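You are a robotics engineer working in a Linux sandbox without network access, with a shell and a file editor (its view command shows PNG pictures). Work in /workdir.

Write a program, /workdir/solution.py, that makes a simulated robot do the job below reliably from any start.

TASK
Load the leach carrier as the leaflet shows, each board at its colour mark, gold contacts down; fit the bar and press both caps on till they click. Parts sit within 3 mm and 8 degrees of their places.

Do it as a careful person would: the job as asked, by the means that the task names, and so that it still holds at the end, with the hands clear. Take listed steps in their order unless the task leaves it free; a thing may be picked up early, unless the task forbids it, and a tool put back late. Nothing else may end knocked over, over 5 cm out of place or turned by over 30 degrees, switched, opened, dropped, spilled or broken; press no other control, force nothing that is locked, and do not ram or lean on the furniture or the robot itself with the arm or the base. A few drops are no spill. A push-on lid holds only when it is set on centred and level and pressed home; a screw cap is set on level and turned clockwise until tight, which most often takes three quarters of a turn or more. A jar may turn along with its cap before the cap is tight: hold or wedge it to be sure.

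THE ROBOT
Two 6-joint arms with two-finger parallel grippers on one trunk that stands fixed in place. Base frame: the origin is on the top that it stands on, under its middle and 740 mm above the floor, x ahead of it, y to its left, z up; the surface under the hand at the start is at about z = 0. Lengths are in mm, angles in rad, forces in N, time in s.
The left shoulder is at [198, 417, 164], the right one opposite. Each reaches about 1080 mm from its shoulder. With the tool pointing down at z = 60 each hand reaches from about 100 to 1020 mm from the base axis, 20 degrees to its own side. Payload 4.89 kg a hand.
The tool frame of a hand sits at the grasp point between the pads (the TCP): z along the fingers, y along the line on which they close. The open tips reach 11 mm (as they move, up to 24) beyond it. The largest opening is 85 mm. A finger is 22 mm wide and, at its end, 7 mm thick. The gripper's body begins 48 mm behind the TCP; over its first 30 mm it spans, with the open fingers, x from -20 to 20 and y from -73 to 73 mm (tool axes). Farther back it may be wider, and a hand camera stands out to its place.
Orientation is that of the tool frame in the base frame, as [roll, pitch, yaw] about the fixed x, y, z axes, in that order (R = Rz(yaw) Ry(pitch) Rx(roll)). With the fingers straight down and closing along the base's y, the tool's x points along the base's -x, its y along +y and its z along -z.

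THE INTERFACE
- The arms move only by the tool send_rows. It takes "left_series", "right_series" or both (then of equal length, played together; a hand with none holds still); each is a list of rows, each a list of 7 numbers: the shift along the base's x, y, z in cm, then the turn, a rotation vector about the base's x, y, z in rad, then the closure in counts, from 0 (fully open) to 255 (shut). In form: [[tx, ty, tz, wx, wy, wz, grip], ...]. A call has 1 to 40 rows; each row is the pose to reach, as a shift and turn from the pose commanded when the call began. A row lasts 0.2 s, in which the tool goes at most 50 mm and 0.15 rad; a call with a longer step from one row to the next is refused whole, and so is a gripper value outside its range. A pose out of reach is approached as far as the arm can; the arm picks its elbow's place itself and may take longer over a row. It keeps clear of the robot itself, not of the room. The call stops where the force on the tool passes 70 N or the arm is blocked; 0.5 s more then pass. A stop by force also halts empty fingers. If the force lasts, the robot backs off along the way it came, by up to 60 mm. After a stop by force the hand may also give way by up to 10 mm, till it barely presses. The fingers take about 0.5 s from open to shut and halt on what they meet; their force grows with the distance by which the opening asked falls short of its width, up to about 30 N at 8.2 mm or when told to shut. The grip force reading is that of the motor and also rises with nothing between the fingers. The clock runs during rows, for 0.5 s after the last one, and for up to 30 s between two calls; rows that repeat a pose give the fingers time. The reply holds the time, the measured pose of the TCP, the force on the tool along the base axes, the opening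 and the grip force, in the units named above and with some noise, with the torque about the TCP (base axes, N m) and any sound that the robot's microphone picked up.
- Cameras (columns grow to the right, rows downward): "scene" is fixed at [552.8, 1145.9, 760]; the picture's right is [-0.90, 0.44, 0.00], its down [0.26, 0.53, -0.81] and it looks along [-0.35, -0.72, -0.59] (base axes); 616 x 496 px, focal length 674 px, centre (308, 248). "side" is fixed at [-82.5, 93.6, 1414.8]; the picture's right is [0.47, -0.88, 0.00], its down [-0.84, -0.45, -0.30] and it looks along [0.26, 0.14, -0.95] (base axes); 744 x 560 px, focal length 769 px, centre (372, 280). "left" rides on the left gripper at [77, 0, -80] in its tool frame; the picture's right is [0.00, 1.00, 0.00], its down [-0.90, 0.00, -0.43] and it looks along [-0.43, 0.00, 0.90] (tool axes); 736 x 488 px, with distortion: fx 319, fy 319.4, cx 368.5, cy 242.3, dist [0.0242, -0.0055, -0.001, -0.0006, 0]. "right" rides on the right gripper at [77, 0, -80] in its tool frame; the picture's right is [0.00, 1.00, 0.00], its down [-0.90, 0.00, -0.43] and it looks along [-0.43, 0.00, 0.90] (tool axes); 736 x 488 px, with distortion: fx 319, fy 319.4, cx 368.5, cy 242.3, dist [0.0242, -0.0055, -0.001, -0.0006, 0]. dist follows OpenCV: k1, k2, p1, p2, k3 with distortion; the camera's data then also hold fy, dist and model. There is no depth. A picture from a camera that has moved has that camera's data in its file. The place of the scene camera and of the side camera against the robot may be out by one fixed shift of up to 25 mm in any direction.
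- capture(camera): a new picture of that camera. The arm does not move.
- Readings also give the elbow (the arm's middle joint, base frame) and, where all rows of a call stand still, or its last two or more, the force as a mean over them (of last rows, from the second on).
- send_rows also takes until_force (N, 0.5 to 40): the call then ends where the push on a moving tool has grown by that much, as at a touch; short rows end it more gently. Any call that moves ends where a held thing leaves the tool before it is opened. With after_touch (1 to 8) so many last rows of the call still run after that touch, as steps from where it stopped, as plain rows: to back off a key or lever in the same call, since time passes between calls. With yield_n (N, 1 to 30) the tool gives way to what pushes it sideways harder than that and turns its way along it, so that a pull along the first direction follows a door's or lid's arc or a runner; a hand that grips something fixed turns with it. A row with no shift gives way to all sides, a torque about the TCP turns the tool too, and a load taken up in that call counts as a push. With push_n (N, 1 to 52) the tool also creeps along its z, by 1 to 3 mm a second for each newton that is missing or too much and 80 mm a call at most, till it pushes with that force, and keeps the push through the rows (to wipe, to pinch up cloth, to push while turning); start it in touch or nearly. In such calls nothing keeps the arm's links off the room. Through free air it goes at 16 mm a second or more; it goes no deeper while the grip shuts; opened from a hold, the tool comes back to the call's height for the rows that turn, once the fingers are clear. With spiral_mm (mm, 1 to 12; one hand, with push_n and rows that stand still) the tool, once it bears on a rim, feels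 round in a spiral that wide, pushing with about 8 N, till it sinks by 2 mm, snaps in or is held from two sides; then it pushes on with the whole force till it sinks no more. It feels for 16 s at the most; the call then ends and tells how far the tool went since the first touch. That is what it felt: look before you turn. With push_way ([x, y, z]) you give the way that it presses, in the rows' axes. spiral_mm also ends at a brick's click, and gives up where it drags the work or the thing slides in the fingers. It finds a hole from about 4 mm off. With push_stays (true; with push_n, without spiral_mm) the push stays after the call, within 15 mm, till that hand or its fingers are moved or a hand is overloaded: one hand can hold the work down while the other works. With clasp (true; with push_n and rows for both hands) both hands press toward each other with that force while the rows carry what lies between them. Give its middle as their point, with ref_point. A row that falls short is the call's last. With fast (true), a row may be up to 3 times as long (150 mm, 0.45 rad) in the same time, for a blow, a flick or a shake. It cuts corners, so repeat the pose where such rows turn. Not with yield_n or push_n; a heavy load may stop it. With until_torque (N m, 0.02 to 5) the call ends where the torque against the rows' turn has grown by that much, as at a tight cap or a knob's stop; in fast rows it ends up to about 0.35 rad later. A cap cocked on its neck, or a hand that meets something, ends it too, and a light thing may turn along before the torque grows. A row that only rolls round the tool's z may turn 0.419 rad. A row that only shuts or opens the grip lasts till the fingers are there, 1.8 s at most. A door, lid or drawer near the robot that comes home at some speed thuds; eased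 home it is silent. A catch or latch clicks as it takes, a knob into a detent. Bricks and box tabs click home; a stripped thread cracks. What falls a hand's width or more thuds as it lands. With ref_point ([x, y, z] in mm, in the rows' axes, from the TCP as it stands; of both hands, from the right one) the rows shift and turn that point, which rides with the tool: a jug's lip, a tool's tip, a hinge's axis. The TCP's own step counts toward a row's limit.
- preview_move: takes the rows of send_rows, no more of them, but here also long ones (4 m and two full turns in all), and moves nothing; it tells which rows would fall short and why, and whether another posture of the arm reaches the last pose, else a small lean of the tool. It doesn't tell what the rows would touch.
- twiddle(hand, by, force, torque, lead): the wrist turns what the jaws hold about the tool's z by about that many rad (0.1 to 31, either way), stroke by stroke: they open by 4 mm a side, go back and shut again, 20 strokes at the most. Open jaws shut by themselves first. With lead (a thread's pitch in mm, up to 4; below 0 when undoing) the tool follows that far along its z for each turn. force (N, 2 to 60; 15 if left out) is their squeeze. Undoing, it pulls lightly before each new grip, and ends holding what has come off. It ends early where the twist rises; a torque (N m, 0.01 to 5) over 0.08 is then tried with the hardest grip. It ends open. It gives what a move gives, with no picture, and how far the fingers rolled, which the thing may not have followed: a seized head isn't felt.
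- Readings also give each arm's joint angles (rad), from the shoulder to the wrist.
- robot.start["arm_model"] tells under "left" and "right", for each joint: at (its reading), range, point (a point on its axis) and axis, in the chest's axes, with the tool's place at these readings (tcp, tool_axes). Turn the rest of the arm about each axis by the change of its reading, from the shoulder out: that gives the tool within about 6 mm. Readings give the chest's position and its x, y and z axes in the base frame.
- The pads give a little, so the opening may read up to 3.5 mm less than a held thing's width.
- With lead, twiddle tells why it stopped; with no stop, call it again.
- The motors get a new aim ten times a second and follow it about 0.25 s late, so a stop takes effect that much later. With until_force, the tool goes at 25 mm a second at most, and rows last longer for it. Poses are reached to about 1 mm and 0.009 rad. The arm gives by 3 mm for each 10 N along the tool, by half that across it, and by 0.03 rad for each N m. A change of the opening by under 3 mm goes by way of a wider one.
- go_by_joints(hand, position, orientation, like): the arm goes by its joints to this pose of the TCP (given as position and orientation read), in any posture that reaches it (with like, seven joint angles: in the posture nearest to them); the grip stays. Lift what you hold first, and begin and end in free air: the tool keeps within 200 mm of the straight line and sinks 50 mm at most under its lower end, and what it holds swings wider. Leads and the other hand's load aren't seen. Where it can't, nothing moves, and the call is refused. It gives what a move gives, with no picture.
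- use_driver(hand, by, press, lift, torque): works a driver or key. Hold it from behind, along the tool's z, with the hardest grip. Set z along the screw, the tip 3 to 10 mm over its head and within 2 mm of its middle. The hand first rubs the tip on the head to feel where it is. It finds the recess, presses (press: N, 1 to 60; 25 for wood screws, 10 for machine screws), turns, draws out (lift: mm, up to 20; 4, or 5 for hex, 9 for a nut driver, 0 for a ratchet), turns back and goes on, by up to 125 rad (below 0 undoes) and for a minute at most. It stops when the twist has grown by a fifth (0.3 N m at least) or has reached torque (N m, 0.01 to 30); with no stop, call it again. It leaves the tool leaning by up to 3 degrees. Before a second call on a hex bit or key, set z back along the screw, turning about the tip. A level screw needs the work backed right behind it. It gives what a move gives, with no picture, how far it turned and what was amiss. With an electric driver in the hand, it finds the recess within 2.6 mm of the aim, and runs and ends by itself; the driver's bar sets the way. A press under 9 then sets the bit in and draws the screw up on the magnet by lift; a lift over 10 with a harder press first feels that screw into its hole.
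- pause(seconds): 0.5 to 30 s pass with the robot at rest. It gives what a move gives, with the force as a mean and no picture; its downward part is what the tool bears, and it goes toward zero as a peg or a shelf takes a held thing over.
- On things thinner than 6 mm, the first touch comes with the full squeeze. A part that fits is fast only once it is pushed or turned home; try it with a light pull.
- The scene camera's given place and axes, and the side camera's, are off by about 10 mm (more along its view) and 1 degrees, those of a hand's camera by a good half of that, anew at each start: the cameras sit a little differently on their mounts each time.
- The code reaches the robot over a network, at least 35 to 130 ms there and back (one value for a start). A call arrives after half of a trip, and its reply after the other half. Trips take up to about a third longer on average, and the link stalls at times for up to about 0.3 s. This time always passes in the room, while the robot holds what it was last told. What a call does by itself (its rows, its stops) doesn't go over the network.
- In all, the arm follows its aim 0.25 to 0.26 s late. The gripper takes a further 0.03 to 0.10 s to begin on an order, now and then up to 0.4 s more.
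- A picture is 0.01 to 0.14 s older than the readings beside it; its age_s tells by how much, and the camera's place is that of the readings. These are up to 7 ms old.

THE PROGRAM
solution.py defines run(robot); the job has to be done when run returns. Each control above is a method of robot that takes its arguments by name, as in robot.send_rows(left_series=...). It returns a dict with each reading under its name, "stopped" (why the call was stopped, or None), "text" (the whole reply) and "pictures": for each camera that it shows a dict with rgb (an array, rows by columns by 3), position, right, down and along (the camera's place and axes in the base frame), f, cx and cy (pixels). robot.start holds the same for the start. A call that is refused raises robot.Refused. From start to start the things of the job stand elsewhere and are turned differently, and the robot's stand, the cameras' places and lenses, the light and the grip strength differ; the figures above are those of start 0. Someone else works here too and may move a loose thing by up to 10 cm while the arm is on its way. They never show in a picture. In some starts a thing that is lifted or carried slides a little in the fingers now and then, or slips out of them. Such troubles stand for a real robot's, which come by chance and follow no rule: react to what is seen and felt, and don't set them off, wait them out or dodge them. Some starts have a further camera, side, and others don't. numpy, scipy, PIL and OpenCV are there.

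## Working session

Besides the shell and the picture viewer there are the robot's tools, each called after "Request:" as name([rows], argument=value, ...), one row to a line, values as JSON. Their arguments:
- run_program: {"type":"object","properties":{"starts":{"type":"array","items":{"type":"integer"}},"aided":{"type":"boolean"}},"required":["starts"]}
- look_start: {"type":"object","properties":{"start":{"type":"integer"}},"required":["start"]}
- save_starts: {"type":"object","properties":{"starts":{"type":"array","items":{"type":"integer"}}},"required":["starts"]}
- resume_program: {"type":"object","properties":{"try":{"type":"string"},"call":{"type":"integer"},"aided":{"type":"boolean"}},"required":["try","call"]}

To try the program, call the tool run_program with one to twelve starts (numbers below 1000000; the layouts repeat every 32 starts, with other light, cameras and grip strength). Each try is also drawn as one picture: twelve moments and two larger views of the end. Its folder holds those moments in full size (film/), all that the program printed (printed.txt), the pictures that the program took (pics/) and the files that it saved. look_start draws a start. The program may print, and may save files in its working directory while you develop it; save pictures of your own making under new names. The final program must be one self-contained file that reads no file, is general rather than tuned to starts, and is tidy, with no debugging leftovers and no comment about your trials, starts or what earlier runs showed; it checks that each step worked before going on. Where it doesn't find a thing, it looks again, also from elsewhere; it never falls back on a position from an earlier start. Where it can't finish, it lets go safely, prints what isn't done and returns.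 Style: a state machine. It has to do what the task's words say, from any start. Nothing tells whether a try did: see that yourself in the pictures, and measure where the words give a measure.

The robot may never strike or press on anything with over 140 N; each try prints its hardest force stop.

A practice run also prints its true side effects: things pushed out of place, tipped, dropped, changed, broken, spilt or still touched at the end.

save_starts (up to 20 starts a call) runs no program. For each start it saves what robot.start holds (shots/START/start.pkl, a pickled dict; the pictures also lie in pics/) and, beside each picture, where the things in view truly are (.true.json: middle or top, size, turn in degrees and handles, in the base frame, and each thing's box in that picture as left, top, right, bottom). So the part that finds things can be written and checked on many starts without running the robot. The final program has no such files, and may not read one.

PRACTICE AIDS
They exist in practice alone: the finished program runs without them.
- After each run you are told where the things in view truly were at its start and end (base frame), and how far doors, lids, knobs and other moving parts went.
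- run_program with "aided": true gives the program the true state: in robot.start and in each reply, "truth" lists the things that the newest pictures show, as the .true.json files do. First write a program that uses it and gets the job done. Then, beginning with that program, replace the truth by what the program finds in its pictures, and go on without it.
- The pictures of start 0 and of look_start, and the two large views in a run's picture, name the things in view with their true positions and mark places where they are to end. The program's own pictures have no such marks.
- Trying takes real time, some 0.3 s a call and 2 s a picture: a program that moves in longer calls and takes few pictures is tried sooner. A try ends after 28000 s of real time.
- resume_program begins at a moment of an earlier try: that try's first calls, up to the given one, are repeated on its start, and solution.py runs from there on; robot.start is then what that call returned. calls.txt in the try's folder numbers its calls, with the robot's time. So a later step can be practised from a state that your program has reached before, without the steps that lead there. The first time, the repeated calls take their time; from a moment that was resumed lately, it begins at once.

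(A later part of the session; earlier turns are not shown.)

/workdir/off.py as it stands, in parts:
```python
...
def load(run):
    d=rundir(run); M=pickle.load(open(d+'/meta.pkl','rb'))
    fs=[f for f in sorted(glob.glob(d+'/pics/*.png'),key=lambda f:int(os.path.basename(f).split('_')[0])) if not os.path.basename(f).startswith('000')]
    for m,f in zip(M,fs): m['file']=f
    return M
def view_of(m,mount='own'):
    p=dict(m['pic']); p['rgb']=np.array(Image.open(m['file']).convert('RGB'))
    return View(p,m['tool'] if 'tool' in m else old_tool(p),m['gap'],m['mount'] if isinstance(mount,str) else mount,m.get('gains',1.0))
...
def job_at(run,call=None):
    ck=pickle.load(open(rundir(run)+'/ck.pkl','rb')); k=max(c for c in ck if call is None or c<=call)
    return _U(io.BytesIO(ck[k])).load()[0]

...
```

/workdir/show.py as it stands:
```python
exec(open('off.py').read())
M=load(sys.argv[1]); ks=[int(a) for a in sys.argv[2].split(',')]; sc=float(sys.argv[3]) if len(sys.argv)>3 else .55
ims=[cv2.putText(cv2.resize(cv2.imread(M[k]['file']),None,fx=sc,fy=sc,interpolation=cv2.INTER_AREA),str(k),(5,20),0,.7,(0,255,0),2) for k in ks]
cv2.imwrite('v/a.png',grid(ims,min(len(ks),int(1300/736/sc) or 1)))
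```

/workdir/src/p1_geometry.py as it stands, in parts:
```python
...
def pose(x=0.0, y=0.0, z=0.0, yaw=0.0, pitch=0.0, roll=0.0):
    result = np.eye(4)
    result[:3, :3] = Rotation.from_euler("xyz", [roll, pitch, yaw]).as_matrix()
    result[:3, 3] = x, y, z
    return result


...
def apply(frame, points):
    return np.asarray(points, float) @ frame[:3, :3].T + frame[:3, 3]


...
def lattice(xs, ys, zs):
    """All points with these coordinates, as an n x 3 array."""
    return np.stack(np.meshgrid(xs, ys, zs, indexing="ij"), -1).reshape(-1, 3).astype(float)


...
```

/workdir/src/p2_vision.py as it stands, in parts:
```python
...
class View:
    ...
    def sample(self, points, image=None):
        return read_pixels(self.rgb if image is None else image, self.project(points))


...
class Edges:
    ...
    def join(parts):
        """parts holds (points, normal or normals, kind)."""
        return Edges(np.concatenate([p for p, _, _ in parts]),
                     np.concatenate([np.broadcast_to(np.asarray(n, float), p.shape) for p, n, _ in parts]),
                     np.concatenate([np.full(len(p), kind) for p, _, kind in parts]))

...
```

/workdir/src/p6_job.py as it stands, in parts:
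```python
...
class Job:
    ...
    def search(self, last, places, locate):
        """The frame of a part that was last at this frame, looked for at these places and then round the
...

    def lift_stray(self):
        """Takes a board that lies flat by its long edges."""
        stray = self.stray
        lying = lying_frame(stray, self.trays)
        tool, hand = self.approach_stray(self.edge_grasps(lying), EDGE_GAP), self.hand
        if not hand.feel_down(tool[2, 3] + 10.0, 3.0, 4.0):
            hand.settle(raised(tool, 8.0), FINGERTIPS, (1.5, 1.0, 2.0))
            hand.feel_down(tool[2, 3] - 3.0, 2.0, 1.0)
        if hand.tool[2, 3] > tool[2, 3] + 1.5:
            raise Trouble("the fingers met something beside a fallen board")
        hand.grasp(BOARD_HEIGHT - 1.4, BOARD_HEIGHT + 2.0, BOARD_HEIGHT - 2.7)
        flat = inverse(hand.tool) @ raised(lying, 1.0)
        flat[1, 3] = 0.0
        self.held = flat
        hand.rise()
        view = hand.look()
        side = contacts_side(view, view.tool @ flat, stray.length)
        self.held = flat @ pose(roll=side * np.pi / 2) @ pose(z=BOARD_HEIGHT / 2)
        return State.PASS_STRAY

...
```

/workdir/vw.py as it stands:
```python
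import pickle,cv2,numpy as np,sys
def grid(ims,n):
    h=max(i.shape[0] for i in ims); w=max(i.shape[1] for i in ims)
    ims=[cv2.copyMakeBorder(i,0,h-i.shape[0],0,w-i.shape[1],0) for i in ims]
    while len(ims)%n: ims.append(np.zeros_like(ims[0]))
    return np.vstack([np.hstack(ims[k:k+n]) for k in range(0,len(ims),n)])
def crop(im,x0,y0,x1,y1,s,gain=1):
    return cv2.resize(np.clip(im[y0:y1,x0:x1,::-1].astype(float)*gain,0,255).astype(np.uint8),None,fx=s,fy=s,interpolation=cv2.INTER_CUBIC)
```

Request:
run_program(starts=[2,7,12,21,27,30], aided=true)

```text
start 2: the program ran to its end; ended at 788 s after 562 calls; force stops 0; side effects: none; picture: runs/043_start2/film.png
truly, at the start (base frame, mm): leach carrier middle [317.0, 129.0, 29.0], turned -90.0 degrees; green desktop board middle [314.0, 415.0, 23.0], turned 3.0 degrees; green desktop board middle [319.0, 327.0, 23.0], turned 3.0 degrees; green desktop board middle [421.0, -94.0, 23.0], turned 14.0 degrees; yellow divider middle [318.0, 349.0, 23.0], turned 3.0 degrees; blue laptop board middle [280.0, 391.0, 23.0], turned 3.0 degrees; blue laptop board middle [352.0, 395.0, 23.0], turned 3.0 degrees; blue laptop board middle [380.0, -81.0, 23.0], turned 14.0 degrees; blue laptop board middle [450.0, -64.0, 23.0], turned 14.0 degrees; blue laptop board middle [401.0, -166.0, 23.0], turned 14.0 degrees; blue laptop board middle [471.0, -149.0, 23.0], turned 14.0 degrees; yellow divider middle [426.0, -115.0, 23.0], turned 14.0 degrees; red desktop board middle [313.0, 437.0, 23.0], turned 3.0 degrees; red desktop board middle [317.0, 371.0, 23.0], turned 3.0 degrees; red desktop board middle [431.0, -136.0, 23.0], turned 14.0 degrees; grey clamp bar middle [469.0, 143.0,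 24.0], turned -77.0 degrees
truly, at the end (base frame, mm): leach carrier middle [317.0, 130.0, 29.0], turned -90.0 degrees; green desktop board middle [317.0, 210.0, 23.0], turned 0.0 degrees; green desktop board middle [317.0, 190.0, 23.0], turned 0.0 degrees; green desktop board middle [316.0, 230.0, 23.0], turned 0.0 degrees; yellow divider middle [316.0, 169.0, 23.0], turned 0.0 degrees; blue laptop board middle [280.0, 149.0, 23.0], turned 0.0 degrees; blue laptop board middle [353.0, 149.0, 23.0], turned 0.0 degrees; blue laptop board middle [281.0, 110.0, 23.0], turned 0.0 degrees; blue laptop board middle [353.0, 110.0, 23.0], turned 0.0 degrees; blue laptop board middle [280.0, 130.0, 23.0], turned 0.0 degrees; blue laptop board middle [352.0, 129.0, 23.0], turned 0.0 degrees; yellow divider middle [318.0, 89.0, 23.0], turned 0.0 degrees; red desktop board middle [317.0, 69.0, 23.0], turned 0.0 degrees; red desktop board middle [316.0, 49.0, 23.0], turned 0.0 degrees; red desktop board middle [318.0, 30.0, 23.0], turned 0.0 degrees; grey clamp bar middle [317.0, 130.0, 63.0], turned -90.0 degrees
PICK_BOARD: a part slipped out of the fingers
PICK_BOARD: a part slipped out of the fingers
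The carrier is loaded and closed.
calls 562 pics 78 real 502

start 7: the program ran to its end; ended at 1421 s after 900 calls; force stops 0; side effects: none; picture: runs/043_start7/film.png
truly, at the start (base frame, mm): leach carrier middle [252.0, 116.0, 29.0], turned -64.0 degrees; green desktop board middle [363.0, 439.0, 23.0], turned 4.0 degrees; green desktop board middle [369.0, 352.0, 23.0], turned 4.0 degrees; green desktop board middle [357.0, -125.0, 23.0], turned 20.0 degrees; yellow divider middle [368.0, 373.0, 23.0], turned 4.0 degrees; blue laptop board middle [329.0, 415.0, 23.0], turned 4.0 degrees; blue laptop board middle [401.0, 420.0, 23.0], turned 4.0 degrees; blue laptop board middle [315.0, -116.0, 23.0], turned 20.0 degrees; blue laptop board middle [383.0, -92.0, 23.0], turned 20.0 degrees; blue laptop board middle [345.0, -199.0, 23.0], turned 20.0 degrees; blue laptop board middle [413.0, -175.0, 23.0], turned 20.0 degrees; yellow divider middle [364.0, -146.0, 23.0], turned 20.0 degrees; red desktop board middle [362.0, 461.0, 23.0], turned 4.0 degrees; red desktop board middle [366.0, 395.0, 23.0], turned 4.0 degrees; red desktop board middle [372.0, -166.0, 23.0], turned 20.0 degrees; grey clamp bar middle [437.0, 166.0, 24.0], turned -86.0 degrees
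truly, at the end (base frame, mm): leach carrier middle [263.0, 105.0, 29.0], turned -66.0 degrees; green desktop board middle [230.0, 178.0, 23.0], turned 24.0 degrees; green desktop board middle [238.0, 160.0, 23.0], turned 24.0 degrees; green desktop board middle [221.0, 196.0, 23.0], turned 24.0 degrees; yellow divider middle [246.0, 142.0, 23.0], turned 24.0 degrees; blue laptop board middle [288.0, 139.0, 23.0], turned 24.0 degrees; blue laptop board middle [304.0, 101.0, 23.0], turned 24.0 degrees; blue laptop board middle [221.0, 109.0, 23.0], turned 24.0 degrees; blue laptop board middle [297.0, 119.0, 23.0], turned 24.0 degrees; blue laptop board middle [230.0, 90.0, 23.0], turned -156.0 degrees; blue laptop board middle [239.0, 72.0, 23.0], turned -156.0 degrees; yellow divider middle [279.0, 68.0, 23.0], turned 24.0 degrees; red desktop board middle [319.0, 142.0, 29.0], turned 24.0 degrees; red desktop board middle [366.0, 396.0, 23.0], turned 4.0 degrees; red desktop board middle [370.0, -164.0, 23.0], turned 20.0 degrees; grey clamp bar middle [437.0, 166.0, 24.0], turned -86.0 degrees
PICK_BOARD: a part slipped out of the fingers
PICK_BOARD: a part slipped out of the fingers
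PICK_BOARD: a part slipped out of the fingers
PICK_BOARD: a part slipped out of the fingers
PICK_BOARD: a part slipped out of the fingers
PICK_BOARD: a part slipped out of the fingers
PICK_BOARD: a part slipped out of the fingers
RIGHT_STRAY: the fingers met something on their way to a part
RIGHT_STRAY: the fingers met something on their way to a part
RIGHT_STRAY: the fingers met something on their way to a part
RIGHT_STRAY: the fingers met something on their way to a part
RIGHT_STRAY: the fingers met something on their way to a part
Not done: 3 red board(s), the bar, 2 cap(s)
calls 900 pics 135 real 886

start 12: the program ran to its end; ended at 1524 s after 939 calls; force stops 0; side effects: none; picture: runs/043_start12/film.png
truly, at the start (base frame, mm): leach carrier middle [222.0, 119.0, 29.0], turned 2.0 degrees; green desktop board middle [268.0, 376.0, 23.0], turned -16.0 degrees; green desktop board middle [243.0, 291.0, 23.0], turned -16.0 degrees; green desktop board middle [287.0, -49.0, 23.0], turned -18.0 degrees; yellow divider middle [249.0, 312.0, 23.0], turned -16.0 degrees; blue laptop board middle [227.0, 365.0, 23.0], turned -16.0 degrees; blue laptop board middle [296.0, 344.0, 23.0], turned -16.0 degrees; blue laptop board middle [259.0, -17.0, 23.0], turned -18.0 degrees; blue laptop board middle [328.0, -40.0, 23.0], turned -18.0 degrees; blue laptop board middle [232.0, -101.0, 23.0], turned -18.0 degrees; blue laptop board middle [300.0, -123.0, 23.0], turned -18.0 degrees; yellow divider middle [280.0, -70.0, 23.0], turned -18.0 degrees; red desktop board middle [274.0, 397.0, 23.0], turned -16.0 degrees; red desktop board middle [255.0, 333.0, 23.0], turned -16.0 degrees; red desktop board middle [273.0, -91.0, 23.0],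 turned -18.0 degrees; grey clamp bar middle [423.0, 170.0, 24.0], turned -90.0 degrees
truly, at the end (base frame, mm): leach carrier middle [221.0, 119.0, 29.0], turned 2.0 degrees; green desktop board middle [161.0, 118.0, 23.0], turned 92.0 degrees; green desktop board middle [141.0, 117.0, 23.0], turned 92.0 degrees; green desktop board middle [121.0, 116.0, 23.0], turned 92.0 degrees; yellow divider middle [182.0, 117.0, 23.0], turned -88.0 degrees; blue laptop board middle [242.0, 83.0, 23.0], turned 92.0 degrees; blue laptop board middle [222.0, 83.0, 23.0], turned 92.0 degrees; blue laptop board middle [200.0, 154.0, 23.0], turned 92.0 degrees; blue laptop board middle [240.0, 155.0, 23.0], turned 92.0 degrees; blue laptop board middle [220.0, 156.0, 23.0], turned 92.0 degrees; blue laptop board middle [203.0, 83.0, 23.0], turned 92.0 degrees; yellow divider middle [262.0, 120.0, 23.0], turned -88.0 degrees; red desktop board middle [302.0, 121.0, 23.0], turned 92.0 degrees; red desktop board middle [282.0, 121.0, 23.0], turned 92.0 degrees; red desktop board middle [321.0, 122.0, 23.0], turned 92.0 degrees; grey clamp bar middle [222.0, 118.0, 63.0], turned 2.0 degrees
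PICK_BOARD: a part slipped out of the fingers
PICK_BOARD: a part slipped out of the fingers
PICK_BOARD: a part slipped out of the fingers
PICK_BOARD: a part slipped out of the fingers
PICK_BOARD: a part slipped out of the fingers
PICK_BOARD: a part slipped out of the fingers
PICK_BOARD: a part slipped out of the fingers
PICK_BOARD: a part slipped out of the fingers
PICK_BOARD: a part slipped out of the fingers
The carrier is loaded and closed.
calls 939 pics 137 real 924

start 21: the program ran to its end; ended at 1833 s after 1214 calls; force stops 0; side effects: none; picture: runs/043_start21/film.png
truly, at the start (base frame, mm): leach carrier middle [291.0, 137.0, 29.0], turned -88.0 degrees; green desktop board middle [351.0, 438.0, 23.0], turned 0.0 degrees; green desktop board middle [351.0, 350.0, 23.0], turned 0.0 degrees; green desktop board middle [275.0, -128.0, 23.0], turned 20.0 degrees; yellow divider middle [351.0, 372.0, 23.0], turned 0.0 degrees; blue laptop board middle [315.0, 416.0, 23.0], turned 0.0 degrees; blue laptop board middle [387.0, 416.0, 23.0], turned 0.0 degrees; blue laptop board middle [234.0, -119.0, 23.0], turned 20.0 degrees; blue laptop board middle [302.0, -95.0, 23.0], turned 20.0 degrees; blue laptop board middle [264.0, -202.0, 23.0], turned 20.0 degrees; blue laptop board middle [332.0, -178.0, 23.0], turned 20.0 degrees; yellow divider middle [283.0, -149.0, 23.0], turned 20.0 degrees; red desktop board middle [351.0, 460.0, 23.0], turned 0.0 degrees; red desktop board middle [351.0, 394.0, 23.0], turned 0.0 degrees; red desktop board middle [290.0, -169.0, 23.0], turned 20.0 degrees; grey clamp bar middle [449.0, 169.0, 24.0], turned 76.0 degrees
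truly, at the end (base frame, mm): leach carrier middle [291.0, 135.0, 29.0], turned -88.0 degrees; green desktop board middle [287.0, 215.0, 23.0], turned 2.0 degrees; green desktop board middle [288.0, 195.0, 23.0], turned 2.0 degrees; green desktop board middle [286.0, 235.0, 23.0], turned 2.0 degrees; yellow divider middle [289.0, 175.0, 23.0], turned 2.0 degrees; blue laptop board middle [254.0, 154.0, 23.0], turned -178.0 degrees; blue laptop board middle [328.0, 117.0, 23.0], turned 2.0 degrees; blue laptop board middle [255.0, 113.0, 23.0], turned 2.0 degrees; blue laptop board middle [326.0, 137.0, 23.0], turned 2.0 degrees; blue laptop board middle [255.0, 133.0, 23.0], turned 2.0 degrees; blue laptop board middle [326.0, 156.0, 23.0], turned 2.0 degrees; yellow divider middle [292.0, 96.0, 23.0], turned 2.0 degrees; red desktop board middle [294.0, 35.0, 23.0], turned 2.0 degrees; red desktop board middle [294.0, 54.0, 23.0], turned 2.0 degrees; red desktop board middle [294.0, 75.0, 23.0], turned 2.0 degrees; grey clamp bar middle [290.0, 135.0, 63.0], turned 92.0 degrees
INSERT_BOARD: a part slipped out of the fingers
PICK_BOARD: a part slipped out of the fingers
PICK_BOARD: a part slipped out of the fingers
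PICK_BOARD: a part slipped out of the fingers
PICK_BOARD: a part slipped out of the fingers
PICK_BOARD: a part slipped out of the fingers
PICK_BOARD: a part slipped out of the fingers
PINCH_STRAY: the fingers missed a part
PINCH_STRAY: the fingers missed a part
PINCH_STRAY: the fingers missed a part
PINCH_STRAY: the fingers missed a part
PICK_BOARD: a part slipped out of the fingers
PICK_BOARD: a part slipped out of the fingers
PICK_BOARD: a part slipped out of the fingers
The carrier is loaded and closed.
calls 1214 pics 190 real 1127

start 27: the program ran to its end; ended at 1734 s after 1059 calls; force stops 0; side effects: none; picture: runs/043_start27/film.png
truly, at the start (base frame, mm): leach carrier middle [236.0, 138.0, 29.0], turned -157.0 degrees; green desktop board middle [398.0, 407.0, 23.0], turned -24.0 degrees; green desktop board middle [362.0, 327.0, 23.0], turned -24.0 degrees; green desktop board middle [278.0, -140.0, 23.0], turned 30.0 degrees; yellow divider middle [371.0, 347.0, 23.0], turned -24.0 degrees; blue laptop board middle [357.0, 402.0, 23.0], turned -24.0 degrees; blue laptop board middle [422.0, 372.0, 23.0], turned -24.0 degrees; blue laptop board middle [236.0, -139.0, 23.0], turned 30.0 degrees; blue laptop board middle [298.0, -104.0, 23.0], turned 30.0 degrees; blue laptop board middle [279.0, -216.0, 23.0], turned 30.0 degrees; blue laptop board middle [342.0, -180.0, 23.0], turned 30.0 degrees; yellow divider middle [289.0, -160.0, 23.0], turned 30.0 degrees; red desktop board middle [408.0, 427.0, 23.0], turned -24.0 degrees; red desktop board middle [380.0, 367.0, 23.0], turned -24.0 degrees; red desktop board middle [300.0, -179.0, 23.0], turned 30.0 degrees; grey clamp bar middle [463.0, 120.0, 24.0], turned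 -90.0 degrees
truly, at the end (base frame, mm): leach carrier middle [263.0, 148.0, 29.0], turned -157.0 degrees; green desktop board middle [317.0, 171.0, 23.0], turned -67.0 degrees; green desktop board middle [338.0, 179.0, 23.0], turned -67.0 degrees; green desktop board middle [355.0, 187.0, 23.0], turned -67.0 degrees; yellow divider middle [225.0, 132.0, 23.0], turned 113.0 degrees; blue laptop board middle [276.0, 115.0, 23.0], turned -67.0 degrees; blue laptop board middle [328.0, 171.0, 28.0], turned -67.0 degrees; blue laptop board middle [231.0, 173.0, 23.0], turned -67.0 degrees; blue laptop board middle [296.0, 122.0, 23.0], turned -67.0 degrees; blue laptop board middle [250.0, 180.0, 23.0], turned -67.0 degrees; blue laptop board middle [267.0, 189.0, 23.0], turned -67.0 degrees; yellow divider middle [300.0, 162.0, 23.0], turned -67.0 degrees; red desktop board middle [366.0, 293.0, 1.0], turned -24.0 degrees; red desktop board middle [379.0, 366.0, 23.0], turned -25.0 degrees; red desktop board middle [301.0, -179.0, 23.0], turned 31.0 degrees; grey clamp bar middle [463.0, 120.0, 24.0], turned -90.0 degrees
PICK_BOARD: a part slipped out of the fingers
PICK_BOARD: a part slipped out of the fingers
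RIGHT_STRAY: the fingers missed a part
RIGHT_STRAY: the fingers missed a part
RIGHT_STRAY: the fingers met something on their way to a part
RIGHT_STRAY: the fingers missed a part
PICK_BOARD: a part slipped out of the fingers
PICK_BOARD: a part slipped out of the fingers
LIFT_STRAY: a part slipped out of the fingers
LIFT_STRAY: a part slipped out of the fingers
PICK_BOARD: a part slipped out of the fingers
PICK_BOARD: a part slipped out of the fingers
PICK_BOARD: a part slipped out of the fingers
LIFT_STRAY: the fingers missed a part
LIFT_STRAY: the fingers met something beside a fallen board
LIFT_STRAY: the fingers met something beside a fallen board
LIFT_STRAY: the fingers met something beside a fallen board
Not done: 3 red board(s), the bar, 2 cap(s)
calls 1059 pics 178 real 1044

start 30: the program ran to its end; ended at 765 s after 459 calls; force stops 0; side effects: none; picture: runs/043_start30/film.png
truly, at the start (base frame, mm): leach carrier middle [218.0, 181.0, 29.0], turned 24.0 degrees; green desktop board middle [318.0, 432.0, 23.0], turned 8.0 degrees; green desktop board middle [330.0, 345.0, 23.0], turned 8.0 degrees; green desktop board middle [320.0, -48.0, 23.0], turned -7.0 degrees; yellow divider middle [327.0, 367.0, 23.0], turned 8.0 degrees; blue laptop board middle [286.0, 406.0, 23.0], turned 8.0 degrees; blue laptop board middle [357.0, 415.0, 23.0], turned 8.0 degrees; blue laptop board middle [287.0, -22.0, 23.0], turned -7.0 degrees; blue laptop board middle [359.0, -30.0, 23.0], turned -7.0 degrees; blue laptop board middle [277.0, -109.0, 23.0], turned -7.0 degrees; blue laptop board middle [349.0, -118.0, 23.0], turned -7.0 degrees; yellow divider middle [318.0, -70.0, 23.0], turned -7.0 degrees; red desktop board middle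 [315.0, 454.0, 23.0], turned 8.0 degrees; red desktop board middle [324.0, 389.0, 23.0], turned 8.0 degrees; red desktop board middle [315.0, -92.0, 23.0], turned -7.0 degrees; grey clamp bar middle [442.0, 117.0, 24.0], turned -85.0 degrees
truly, at the end (base frame, mm): leach carrier middle [218.0, 181.0, 29.0], turned 24.0 degrees; green desktop board middle [164.0, 157.0, 23.0], turned 114.0 degrees; green desktop board middle [145.0, 148.0, 23.0], turned 114.0 degrees; green desktop board middle [126.0, 141.0, 23.0], turned 114.0 degrees; yellow divider middle [254.0, 197.0, 23.0], turned 114.0 degrees; blue laptop board middle [262.0, 404.0, 23.0], turned 10.0 degrees; blue laptop board middle [211.0, 73.0, 1.0], turned 23.0 degrees; blue laptop board middle [287.0, -22.0, 23.0], turned -7.0 degrees; blue laptop board middle [359.0, -30.0, 23.0], turned -7.0 degrees; blue laptop board middle [277.0, -109.0, 23.0], turned -7.0 degrees; blue laptop board middle [349.0, -117.0, 23.0], turned -7.0 degrees; yellow divider middle [181.0, 165.0, 23.0], turned -66.0 degrees; red desktop board middle [289.0, 503.0, 1.0], turned -1.0 degrees; red desktop board middle [303.0, 389.0, 23.0], turned 10.0 degrees; red desktop board middle [315.0, -91.0, 23.0], turned -7.0 degrees; grey clamp bar middle [442.0, 117.0, 24.0], turned -85.0 degrees
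PICK_BOARD: a part slipped out of the fingers
LIFT_STRAY: a part slipped out of the fingers
PASS_STRAY: the fingers met something on their way to a part
PASS_STRAY: the fingers met something on their way to a part
PASS_STRAY: the fingers missed a part
PASS_STRAY: a part slipped out of the fingers
Not done: 6 blue board(s), 3 red board(s), the bar, 2 cap(s)
calls 459 pics 79 real 469
```

```bash
cd /workdir; cat > rc.py <<'E'
import sys,glob,re
r,s=sys.argv[1].split(':'); t0=float(sys.argv[2]) if len(sys.argv)>2 else 0; t1=float(sys.argv[3]) if len(sys.argv)>3 else 1e9
L=open(f'runs/{int(r):03d}_start{s}/log.txt').read().splitlines(); pic=''
for l in L:
    w=l.split()
    try: t=float(w[0])
    except: continue
    if not t0<=t<=t1: continue
    if 'PIC' in w: pic=w[3]
    if w[1]=='==' and (re.search('STRAY|RESEAT|GIVE|_BAR|SET_',w[2]) and w[2]!='FIND_STRAY'): print('\n',w[0],w[2],'#'+w[-1],end=' ')
    elif w[1]=='EMULATE': print('\n*',' '.join(w),end=' ')
    elif w[1]=='stray': print(f'\n    p{pic}',re.sub(r'\.\d?(?=[ \]])','',' '.join(w[2:])),end=' ')
    elif w[1] in('T','DRAG','HANDOVER','gold'): print(' '.join(w[1:]).replace('.0','').replace(',',''),end=' | ')
    elif w[1]=='TROUBLE' : print('!!',w[2][:4],' '.join(w[3:])[8:40],end=' ')
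print()
E
python3 rc.py 43:7 1040 | cut -c1-200
```

```text
    p96 [295 150 31] [-46 1 26] 1.61 2.34 T blue l [276 151 23] 26 174 [8 38] | T blue l [294 114 23] 26 180 [8 38] | T red de [294 149 29] 26 41 [16 42] | 
 1044.5 DRAG_STRAY #696 DRAG [ 12. -22. 0.] | 
    p99 [301 143 31 ] [-48 1 26] 1.39 2.15 T blue l [281 142 23] 25 174 [8 38] | T blue l [298 105 23] 25 180 [8 38] | T red de [299 141 29] 26 42 [16 41] | 
 1078.0 DRAG_STRAY #713 DRAG [ 12. -22. 0.] | 
    p102 [299 142 30] [-49 -0 25] 1.47 2.22 T blue l [281 142 23] 25 174 [8 38] | T blue l [298 105 23] 25 180 [8 38] | T red de [299 140 29] 25 42 [16 41] | 
 1111.6 RIGHT_STRAY #730 !! RIGH 'the fingers met something on th 
    p106 [299 142 29] [-51 -0 25] 1 2.08 T blue l [281 142 23] 25 174 [8 38] | T blue l [298 105 23] 25 180 [8 38] | T red de [299 140 29] 25 43 [17 41] | 
 1140.4 RIGHT_STRAY #748 !! RIGH 'the fingers met something on th 
    p110 [300 141 30] [-50 1 26] 1.35 2.07 T blue l [281 142 23] 25 174 [8 38] | T blue l [298 105 23] 25 180 [8 38] | T red de [299 139 29] 25 41 [16 42] | 
 1171.9 RIGHT_STRAY #768 !! RIGH 'the fingers met something on th 
    p114 [299 141 30] [-48 -0 25] 1.36 2.02 T blue l [281 142 23] 25 174 [8 38] | T blue l [298 105 23] 25 180 [8 38] | T red de [298 140 29] 25 41 [16 42] | 
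 1200.9 DRAG_STRAY #786 DRAG [-36. -17. -0.] | 
    p117 [298 140 31] [-48 1 26] 1.29 2.06 T blue l [281 142 23] 25 174 [8 38] | T blue l [298 105 23] 25 180 [8 38] | T red de [297 138 29] 25 41 [16 42] | 
 1235.6 DRAG_STRAY #803 DRAG [-36. -18. 0.] | 
    p120 [297 140 30] [-47 -0 25] 1.31 1.96 T blue l [281 142 23] 25 174 [8 38] | T blue l [298 105 23] 25 180 [8 38] | T red de [296 138 29] 25 41 [16 42] | 
 1270.0 DRAG_STRAY #820 DRAG [36. 17. 0.] | 
    p123 [307 142 30] [-49 -0 25] 1.43 2.06 T blue l [284 141 23] 25 174 [8 38] | T blue l [301 103 23] 25 180 [8 38] | T red de [306 140 29] 25 42 [16 41] | 
 1304.8 DRAG_STRAY #837 DRAG [36. 17. 0.] | 
    p126 [320 144 30 ] [-50 0 25] 1.67 2.17 T blue l [288 139 23] 24 174 [8 38] | T blue l [304 101 23] 24 180 [8 38] | T red de [319 142 29] 24 43 [17 40] | 
 1339.1 RIGHT_STRAY #854 !! RIGH 'the fingers met something on th 
    p130 [319 144 30 ] [-49 -0 24] 1.69 2.14 T blue l [288 139 23] 24 174 [8 38] | T blue l [304 101 23] 24 180 [8 38] | T red de [319 142 29] 24 43 [17 40] | 
 1369.5 RIGHT_STRAY #873 !! RIGH 'the fingers met something on th 
    p134 [319 144 30] [-48 -0 25] 1.68 2.13 T blue l [288 139 23] 24 174 [8 38] | T blue l [304 101 23] 24 180 [8 38] | T red de [319 142 29] 24 43 [17 40] | 
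 1400.6 DRAG_STRAY #892 DRAG [ 10. -23. 0.] | 
```

```bash
cd /workdir; python3 show.py 43:7 100,101,102,103 0.8; awk '$1>=1111 && $1<=1126' runs/043_start7/log.txt | cut -c1-170
```

```text
 1111.6 #729  mv l 6 [324.0, 100.0, 150.0] F [-0.6, 0.5, 0.1] [-0.02, 0.0, -0.02] gap 85.2 0.2   
 1111.6 #730 PIC 102 left ['views', 'views_around']
 1111.6 stray [299.9 142.1  30.5] [-49.6  -0.7  25.4] 1.47 2.22
 1111.6    T blue l [281.0, 142.0, 23.0] 25.0 174 [8.0, 38.0]
 1111.6    T blue l [298.0, 105.0, 23.0] 25.0 180 [8.0, 38.0]
 1111.6    T red de [299.0, 140.0, 29.0] 25.0 42 [16.0, 41.0]
 1111.6 == RIGHT_STRAY after call 730
 1117.2 #733  mv l 16 [291.8, 157.6, 118.0] F [0.8, -0.5, 0.4] [-0.02, 0.03, -0.01] gap 30.5 0.1   
 1117.2 #734 PIC 103 left ['right_stray', 'run']
 1117.2 top edge 0.0 [-5. -5.]
 1118.8 #735  mv l 5 [293.5, 156.8, 66.3] F [0.7, 0.4, -0.6] [0.03, 0.01, -0.02] gap 14.4 0.1   
 1118.8 settled 1 [ 0.72 -0.56 -0.7 ] [ 1.6 -1.   5.3]
 1120.5 #736  mv l 4 [293.1, 156.2, 62.2] F [1.5, -1.2, 0.2] [-0.04, -0.08, -0.02] gap 14.7 0.6 {'until_force': 6.0} stopped in row 4 (left hand): the force on the tool c
 1120.5 TROUBLE RIGHT_STRAY Trouble('the fingers met something on their way to a part')
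 1120.5 == CHOOSE_BOARD after call 736
 1120.5 == FIND_STRAY after call 736
 1122.0 #737  mv l 5 [292.5, 156.1, 114.3] F [-0.3, -0.6, 0.5] [0.04, -0.02, 0.02] gap 14.6 0.1   
```

View /workdir/v/a.png

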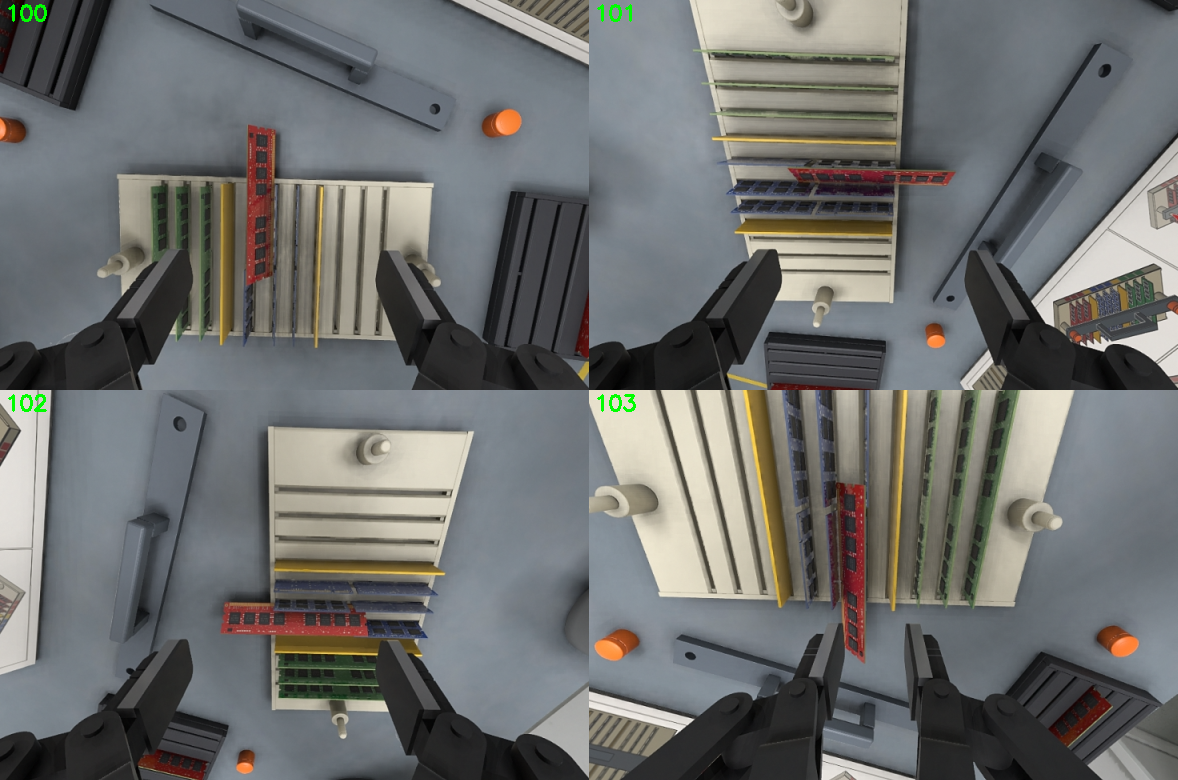

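```bash
cd /workdir; python3 - <<'E'
import glob,re,collections
C=collections.Counter(); n=0
for r in('030','033','035','036','042'):
  for f in sorted(glob.glob(f'runs/{r}_start*/log.txt')):
    n+=1; L=open(f).read().splitlines()
    for i,l in enumerate(L):
        if 'Dropped' in l:
            nxt=[x.split()[2] for x in L[i:i+400] if x.split()[1:2]==['==']]
            nxt=[x for x in nxt if x not in('CHOOSE_BOARD','FIND_STRAY')]
            C[l.split()[2],nxt[0] if nxt else None]+=1
print(n,dict(C))
E
python3 rc.py 43:27 | cut -c1-170 | sed 's/T blue l \[[-0-9 ]*23\] [-0-9]* 1[78][0-9] \[8 38\] | //g' | tail -62
```

```text
51 {('PICK_BOARD', 'PINCH_STRAY'): 5, ('PICK_BOARD', 'PICK_BOARD'): 13, ('INSERT_BOARD', 'DRAG_STRAY'): 3, ('PICK_BOARD', 'LIFT_STRAY'): 3, ('INSERT_BOARD', 'RIGHT_STRAY'): 1, ('PICK_BOARD', 'DRAG_STRAY'): 3, ('LIFT_STRAY', 'LIFT_STRAY'): 1, ('PICK_BAR', 'PICK_BAR'): 2, ('INSERT_BOARD', 'LIFT_STRAY'): 1, ('INSERT_BOARD', 'PINCH_STRAY'): 1}
    p64 [310 179 31] [ 43 0 -66] 1.03 1.97 T blue l [311 178 28] -66 41 [16 40] | 
 586.6 DRAG_STRAY #382 DRAG [ 16. -37. -0.] | 
    p67 [319 171 28] [ 44 0 -67 ] 1 1.76 T blue l [320 170 28] -67 41 [16 40] | 
 615.8 RIGHT_STRAY #398 !! RIGH 'the fingers missed a part') 
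    p71 [318 170 29] [ 41 -0 -66] 1.07 1.92 T blue l [317 169 28] -67 41 [16 40] | 
 653.7 DRAG_STRAY #419 DRAG [ 16. -37. 0.] | 
    p74 [317 168 31 ] [ 42 0 -67] 1.05 2.08 T blue l [317 167 28] -67 41 [16 40] | 
 682.5 DRAG_STRAY #435 DRAG [23. 10. 0.] | 
    p77 [261 108 29 ] [ -2 0 -67 ] 1.08 1.43 
    p80 [260 108 28] [ 0 0 -66] 0.72 0.96 T blue l [328 171 28] -67 41 [16 40] | 
 738.2 PINCH_STRAY #463 
 770.2 RESEAT_BOARD #491 
* 800.7 EMULATE lean blue !! PICK 'a part slipped out of the finge 
    p89 [ 297 -101 29] [ 2 0 30] 0.75 1.04 
 856.8 RESEAT_BOARD #548 
* 888.1 EMULATE drop blue !! PICK 'a part slipped out of the finge 
    p96 [ 362 -215 2] [85 -0 56] 2.46 2.59 
    p99 [ 362 -216 2] [-92 0 56 ] 2.27 2.56 T blue l [328 171 28] -67 41 [16 40] | T blue l [363 -219 1] 56 90 [0 2] | 
 930.2 LIFT_STRAY #592 !! LIFT 'a part slipped out of the finge 
    p102 [ 376 -228 1] [-93 -0 75] 2.03 2.55 T blue l [328 171 28] -67 41 [16 40] | T blue l [377 -230 1] 77 90 [0 2] | 
 958.2 LIFT_STRAY #609 !! LIFT 'a part slipped out of the finge 
    p105 [ 417 -259 1] [-85 -0 -80] 2.43 2.57 
    p108 [ 417 -259 1] [ 95 -0 -80] 1.53 2.51 T blue l [328 171 28] -67 41 [16 40] | T blue l [418 -259 1] 100 90 [0 2] | 
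 1010.5 DRAG_STRAY #638 DRAG [ 3. -15. 0.] | 
    p111 [ 418 -265 1 ] [-87 -0 -78] 1.84 2.54 T blue l [328 171 28] -67 41 [16 40] | T blue l [420 -266 1] 101 90 [0 2] | 
 1044.3 LIFT_STRAY #655 gold [-0.69 0.38] | T blue l [328 171 28] -67 41 [16 40] | T blue l [420 -266 88] 101 90 [86 89] | 
 1065.0 PASS_STRAY #664 HANDOVER left [370. -60. 135.] [20. 0. 8.] 7.4 | 
* 1130.7 EMULATE way blue !! PICK 'a part slipped out of the finge 
    p119 [245 -3 17] [ 0 -0 -11] 0.73 0.86 T blue l [328 171 28] -67 41 [16 40] | T blue l [244 -5 15] -11 0 [0 30] | 
 1160.8 PINCH_STRAY #724 
* 1206.5 EMULATE drop blue !! PICK 'a part slipped out of the finge 
    p126 [ 300 -246 4] [69 0 28] 1.48 2.58 
    p129 [ 301 -246 3] [79 0 27] 1.73 2.54 T blue l [328 171 28] -67 41 [16 40] | T blue l [301 -249 3] 28 94 [0 7] | 
 1241.7 DRAG_STRAY #782 DRAG [ 7. -13. 0.] | 
    p133 [ 306 -252 3] [76 -0 17] 1.44 2.49 T blue l [328 171 28] -67 41 [16 40] | T blue l [306 -256 1] 17 90 [0 2] | 
 1272.0 LIFT_STRAY #801 gold [-0.56 -0.67] | T blue l [328 171 28] -67 41 [16 40] | T blue l [303 -254 89] 20 90 [88 90] | 
 1287.5 PASS_STRAY #809 HANDOVER right [370. -60. 135.] [20. 0. 8.] 1.2 | 
* 1346.3 EMULATE way red !! PICK 'a part slipped out of the finge 
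    p141 [361 357 19] [ 96 -0 -24] 1.95 2.79 T blue l [328 171 28] -67 41 [16 40] | T red de [361 359 18] -24 90 [17 19] | 
 1365.1 LIFT_STRAY #861 !! LIFT 'the fingers missed a part') 
    p144 [359 354 20] [ 97 -0 -26 ] 2.14 2.93 T blue l [328 171 28] -67 41 [16 40] | T red de [360 356 18] -25 90 [17 19] | 
 1395.9 DRAG_STRAY #880 DRAG [-11. -22. 0.] | 
    p148 [352 338 19] [ 92 -0 -25] 2.62 3.0 T blue l [328 171 28] -67 41 [16 40] | T red de [352 339 18] -25 90 [17 19] | 
 1427.1 DRAG_STRAY #899 DRAG [ 32. -15. 0.] | 
    p152 [375 329 19] [ 93 -0 -26] 2.42 2.98 T blue l [328 171 28] -67 41 [16 40] | T red de [375 329 18] -25 90 [17 19] | 
 1460.4 DRAG_STRAY #918 DRAG [-36. 18. -0.] | 
    p156 [352 342 20] [-87 0 -26] 2.43 3.02 T blue l [328 171 28] -67 41 [16 40] | T red de [351 342 18] -25 90 [17 19] | 
 1495.4 DRAG_STRAY #937 DRAG [-36. 18. 0.] | 
    p159 [321 357 20 ] [ 92 -0 -25] 2.39 3.0 T blue l [328 171 28] -67 41 [16 40] | T red de [321 358 18] -25 90 [17 19] | 
 1525.8 DRAG_STRAY #953 DRAG [ 36. -17. 0.] | 
    p162 [351 344 20] [-89 -0 -26] 2.33 3.02 T blue l [328 171 28] -67 41 [16 40] | T red de [351 345 18] -25 90 [17 19] | 
 1561.5 DRAG_STRAY #970 DRAG [ 36. -18. 0.] | 
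    p165 [382 334 22] [-86 0 -29] 2.35 3.07 T blue l [328 171 28] -67 41 [16 40] | T red de [381 332 18] -25 90 [17 19] | 
 1592.2 DRAG_STRAY #986 DRAG [-10. -23. 0.] | 
    p168 [375 315 19] [ 90 0 -26] 2.37 2.99 T blue l [328 171 28] -67 41 [16 40] | T red de [375 315 18] -26 90 [17 19] | 
 1621.0 DRAG_STRAY #1002 DRAG [ -8. -24. 0.] | 
    p171 [365 292 2] [-86 -0 -24] 1.95 2.57 T blue l [328 171 28] -67 41 [16 40] | T red de [366 293 1] -24 90 [0 2] | 
 1649.8 LIFT_STRAY #1018 !! LIFT 'the fingers met something besid 
    p174 [366 291 2] [-87 -0 -24] 2 2.58 T blue l [328 171 28] -67 41 [16 40] | T red de [366 293 1] -24 90 [0 2] | 
 1684.4 LIFT_STRAY #1036 !! LIFT 'the fingers met something besid 
    p177 [366 291 2] [-88 -0 -24] 2 2.58 T blue l [328 171 28] -67 41 [16 40] | T red de [366 293 1] -24 90 [0 2] | 
 1717.7 LIFT_STRAY #1052 !! LIFT 'the fingers met something besid 
```

```bash
cd /workdir; python3 rc.py 43:30 | cut -c1-170 | tail -24; tail -5 runs/043_start30/log.txt | cut -c1-200
```

```text
    p41 [355 435 19] [92 0 8] 2.59 2.97 T blue l [355 432 18] 8 90 [17 19] | 
 392.1 DRAG_STRAY #244 DRAG [ 6. -24. 0.] | 
    p45 [360 420 18] [-89 0 6] 2.56 2.97 T blue l [360 417 18] 7 90 [17 19] | 
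 423.5 DRAG_STRAY #263 DRAG [ 2. -15. 0.] | 
    p49 [361 412 20] [81 0 6] 2.44 2.96 T blue l [361 409 18] 8 90 [17 19] | 
 454.4 DRAG_STRAY #282 DRAG [-40. -5. 0.] | 
    p53 [332 410 20 ] [-95 0 8] 2.64 2.99 T blue l [332 407 18] 9 90 [17 19] | 
 488.1 DRAG_STRAY #301 DRAG [-3. 25. 0.] | 
    p57 [330 430 18] [-90 0 9 ] 2.56 2.95 T blue l [330 427 18] 9 90 [17 19] | 
 519.8 DRAG_STRAY #320 DRAG [-3. 25. 0.] | 
    p61 [330 447 19] [97 0 10] 2 2.62 T blue l [329 445 18] 10 90 [17 19] | 
 551.2 LIFT_STRAY #339 !! LIFT 'a part slipped out of the finge 
    p64 [339 432 17] [87 1 47] 2.23 2.48 T blue l [341 430 18] 48 90 [17 19] | T red de [293 452 19] 11 89 [17 22] | 
 580.2 DRAG_STRAY #356 DRAG [27. 29. -0.] | 
    p68 [358 451 18] [-86 0 45] 1.89 2.9 T blue l [359 449 18] 49 90 [17 19] | T red de [305 464 19] 19 89 [17 22] | 
 613.5 LIFT_STRAY #375 gold [-0.69 -0.72] | T blue l [361 451 98] 51 90 [86 110] | T red de [289 503 1] -1 90 [0 2] | 
 629.3 PASS_STRAY #383 HANDOVER left [290. 120. 135.] [20. 0. 8.] 0.5 | !! PASS 'the fingers met something on th T blue l [286 134 128] 19 134 [108 149] | T red de [289 5
 644.2 PASS_STRAY #393 HANDOVER left [290. 120. 135.] [20. 0. 8.] 0.5 | !! PASS 'the fingers met something on th T blue l [284 136 126] 12 137 [109 144] | T red de [289 5
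 660.9 PASS_STRAY #405 HANDOVER left [290. 120. 135.] [20. 0. 8.] 0.5 | !! PASS 'the fingers missed a part') T blue l [284 136 126] 12 138 [109 143] | T red de [289 503 1
 684.5 PASS_STRAY #420 !! PASS 'a part slipped out of the finge 
    p75 [269 100 2] [90 0 23] 2.18 2.56 T blue l [267 101 1] 22 90 [0 2] | T red de [289 503 1] -1 90 [0 2] | 
 710.2 DRAG_STRAY #435 DRAG [-37. -16. 0.] | 
    p78 [240 85 2 ] [-89 -0 22] 2.39 2.56 T blue l [238 86 1] 23 90 [0 2] | T red de [289 503 1] -1 90 [0 2] | 
 745.1 DRAG_STRAY #451 DRAG [-37. -15. -0.] | 
  759.6 #456  mv l 17 [202.6, 69.9, 26.1] F [-0.1, 0.7, 3.2] [-0.02, -0.04, 0.01] gap 0.1 33.6 {'push_n': 4.0}  
  761.4 #457  mv l 6 [202.2, 71.1, 114.8] F [-0.3, 0.1, 0.8] [-0.06, -0.03, 0.02] gap 0.1 35.4   
  761.4 == FIND_STRAY after call 457
  761.4 == WITHDRAW after call 457
  765.4 #459  mv l 16 [149.5, 180.4, 639.0] F [-0.3, -0.2, 0.0] [-0.02, 0.02, 0.03] gap 0.1 35.5   
```

```bash
cd /workdir; python3 rc.py 43:7 0 1040| cut -c1-190 | sed 's/T blue l \[[-0-9 ]*23\] [-0-9]* \(1[78][0-9]\) \[8 38\] | /U\1 /g' | tail -42; grep -h " gold" runs/0*/log.txt | awk '{print $3,$4,$5}' | tr '\n' ' '
```

```text
* 97.6 EMULATE None yellow 
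* 127.2 EMULATE None yellow 
* 159.8 EMULATE None green 
* 191.2 EMULATE None green 
* 226.9 EMULATE None green 
* 267.9 EMULATE drop blue !! PICK 'a part slipped out of the finge 
    p33 [397 420 20] [82 -0 3] 2.49 2.98 T blue l [397 416 18] 3 90 [17 19] | 
 286.6 DRAG_STRAY #210 DRAG [25. 1. 0.] | 
    p37 [414 421 19] [-94 0 3] 2.41 2.97 T blue l [413 418 18] 3 90 [17 19] | 
 316.7 DRAG_STRAY #229 DRAG [15. 1. 0.] | 
    p41 [426 422 19 ] [86 0 2 ] 2.55 2.97 T blue l [425 419 18] 3 90 [17 19] | 
 346.1 LIFT_STRAY #248 gold [-0.25 -0.63] | T blue l [424 420 95] 7 90 [94 97] | 
 361.0 PASS_STRAY #256 HANDOVER left [290. 120. 135.] [20. 0. 8.] 0.5 | 
 400.6 RESEAT_BOARD #284 
* 429.6 EMULATE way blue !! PICK 'a part slipped out of the finge 
    p49 [304 347 20] [ 95 -0 -27] 1.93 2.99 T blue l [302 345 18] -29 90 [17 19] | U180 
 458.6 LIFT_STRAY #321 gold [-0.48 -0.5 ] | T blue l [301 348 89] -23 90 [88 90] | U180 
 474.9 PASS_STRAY #329 HANDOVER right [370. -60. 135.] [20. 0. 8.] 1.2 | 
 525.4 RESEAT_BOARD #359 
* 558.9 EMULATE lean blue !! PICK 'a part slipped out of the finge 
    p57 [381 -89 31] [-8 2 18] 0.88 1.18 U180 U180 T blue l [380 -92 30] 18 12 [10 49] | 
 584.2 PINCH_STRAY #396 
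 616.5 RESEAT_BOARD #423 
* 646.6 EMULATE drop blue !! PICK 'a part slipped out of the finge 
    p65 [ 410 -162 25] [-56 -0 20] 1 2.26 U180 U180 T blue l [409 -164 24] 20 52 [14 34] | 
 663.4 RIGHT_STRAY #457 
    p69 [ 414 -173 24] [ 8 -0 20] 0.73 0.93 
* 754.9 EMULATE way blue !! PICK 'a part slipped out of the finge 
    p76 [253 42 20 ] [-92 0 23] 2.92 3.01 U180 U180 T blue l [251 44 18] 23 90 [17 19] | 
 778.0 DRAG_STRAY #535 DRAG [ 10. -23. 0.] | 
    p79 [262 24 19] [-90 0 23] 2.91 2.98 U180 U180 T blue l [260 25 18] 23 90 [17 19] | 
 810.0 LIFT_STRAY #551 gold [ 06 -0.71] | U180 U180 T blue l [261 24 88] 23 90 [87 89] | 
 829.6 PASS_STRAY #560 HANDOVER left [370. -60. 135.] [-20. -0. 8.] 7.5 | 
 900.2 RESEAT_BOARD #603 
* 934.8 EMULATE drop blue !! PICK 'a part slipped out of the finge 
    p88 [ 346 -194 26] [ 1 -0 19] 0.72 0.92 
* 1019.6 EMULATE way red !! PICK 'a part slipped out of the finge 
[ 0.48 -0.15] [0.61 0.63]  [0.72 0.69]  [ 0.27 -0.75] [0.42 0.04]  [ 0.19 -0.01] [ 0.15 -0.52] [ 0.3 -0.74] [ 0.32 -0.03] [0.6 0.6]  [-0.56 -0.52]  [ 0.23 -0.75] [ 0.14 -0.71] [ 0.32 -0.64] [0.02 0.09]  [0.33 0.03]  [0.6 0.6]  [-0.67 -0.23]  [ 0.12 -0.68] [-0.68 0.24]  [-0.02 0.23]  [0.01 0.31]  [-0.69 0.38]  [-0.56 -0.67]  [-0.69 -0.72]  [-0.25 -0.63]  [-0.48 -0.5 ] [ 0.06 -0.71] 
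```

```bash
cd /workdir; cat > t26.py <<'E'
exec(open('off.py').read())
ims=[]
for d in sorted(glob.glob('runs/0*')):
    if int(d[5:8])<int(sys.argv[1]) or not os.path.exists(d+'/meta.pkl'): continue
    run=d[5:8]+':'+d.split('start')[1]; M=load(run)
    for m in M:
        if m['by'][1]=='lift_stray' and 'file' in m:
            ck=pickle.load(open(d+'/ck.pkl','rb')); c=min([c for c in ck if c>=m['call']],default=None)
            try: j=job_at(run,c)
            except Exception: continue
            v=view_of(m); F=v.tool@j.held@pose(z=-15); L=j.stray.length
            if (F[:3,0]@v.tool[:3,0])<0: F=F@pose(yaw=np.pi)
            pts=apply(F,lattice(np.arange(-45,45,.33),[0],np.arange(-24,24,.33))).reshape(273,-1,3)
            if L>100: pts=pts+ (F[:3,0]*25)
            im=np.clip(v.sample(pts),0,255).astype(np.uint8)[::-1,:,::-1].copy()
            for z in(27,118): cv2.line(im,(z,0),(z,15),(255,255,255))
            cv2.putText(im,run[1:]+' %d'%m['k'],(2,268),0,.45,(0,255,0),1); ims.append(im)
cv2.imwrite('v/a.png',grid(ims[-18:],9)); print(len(ims))
E
python3 t26.py 30
```

```text
26
```

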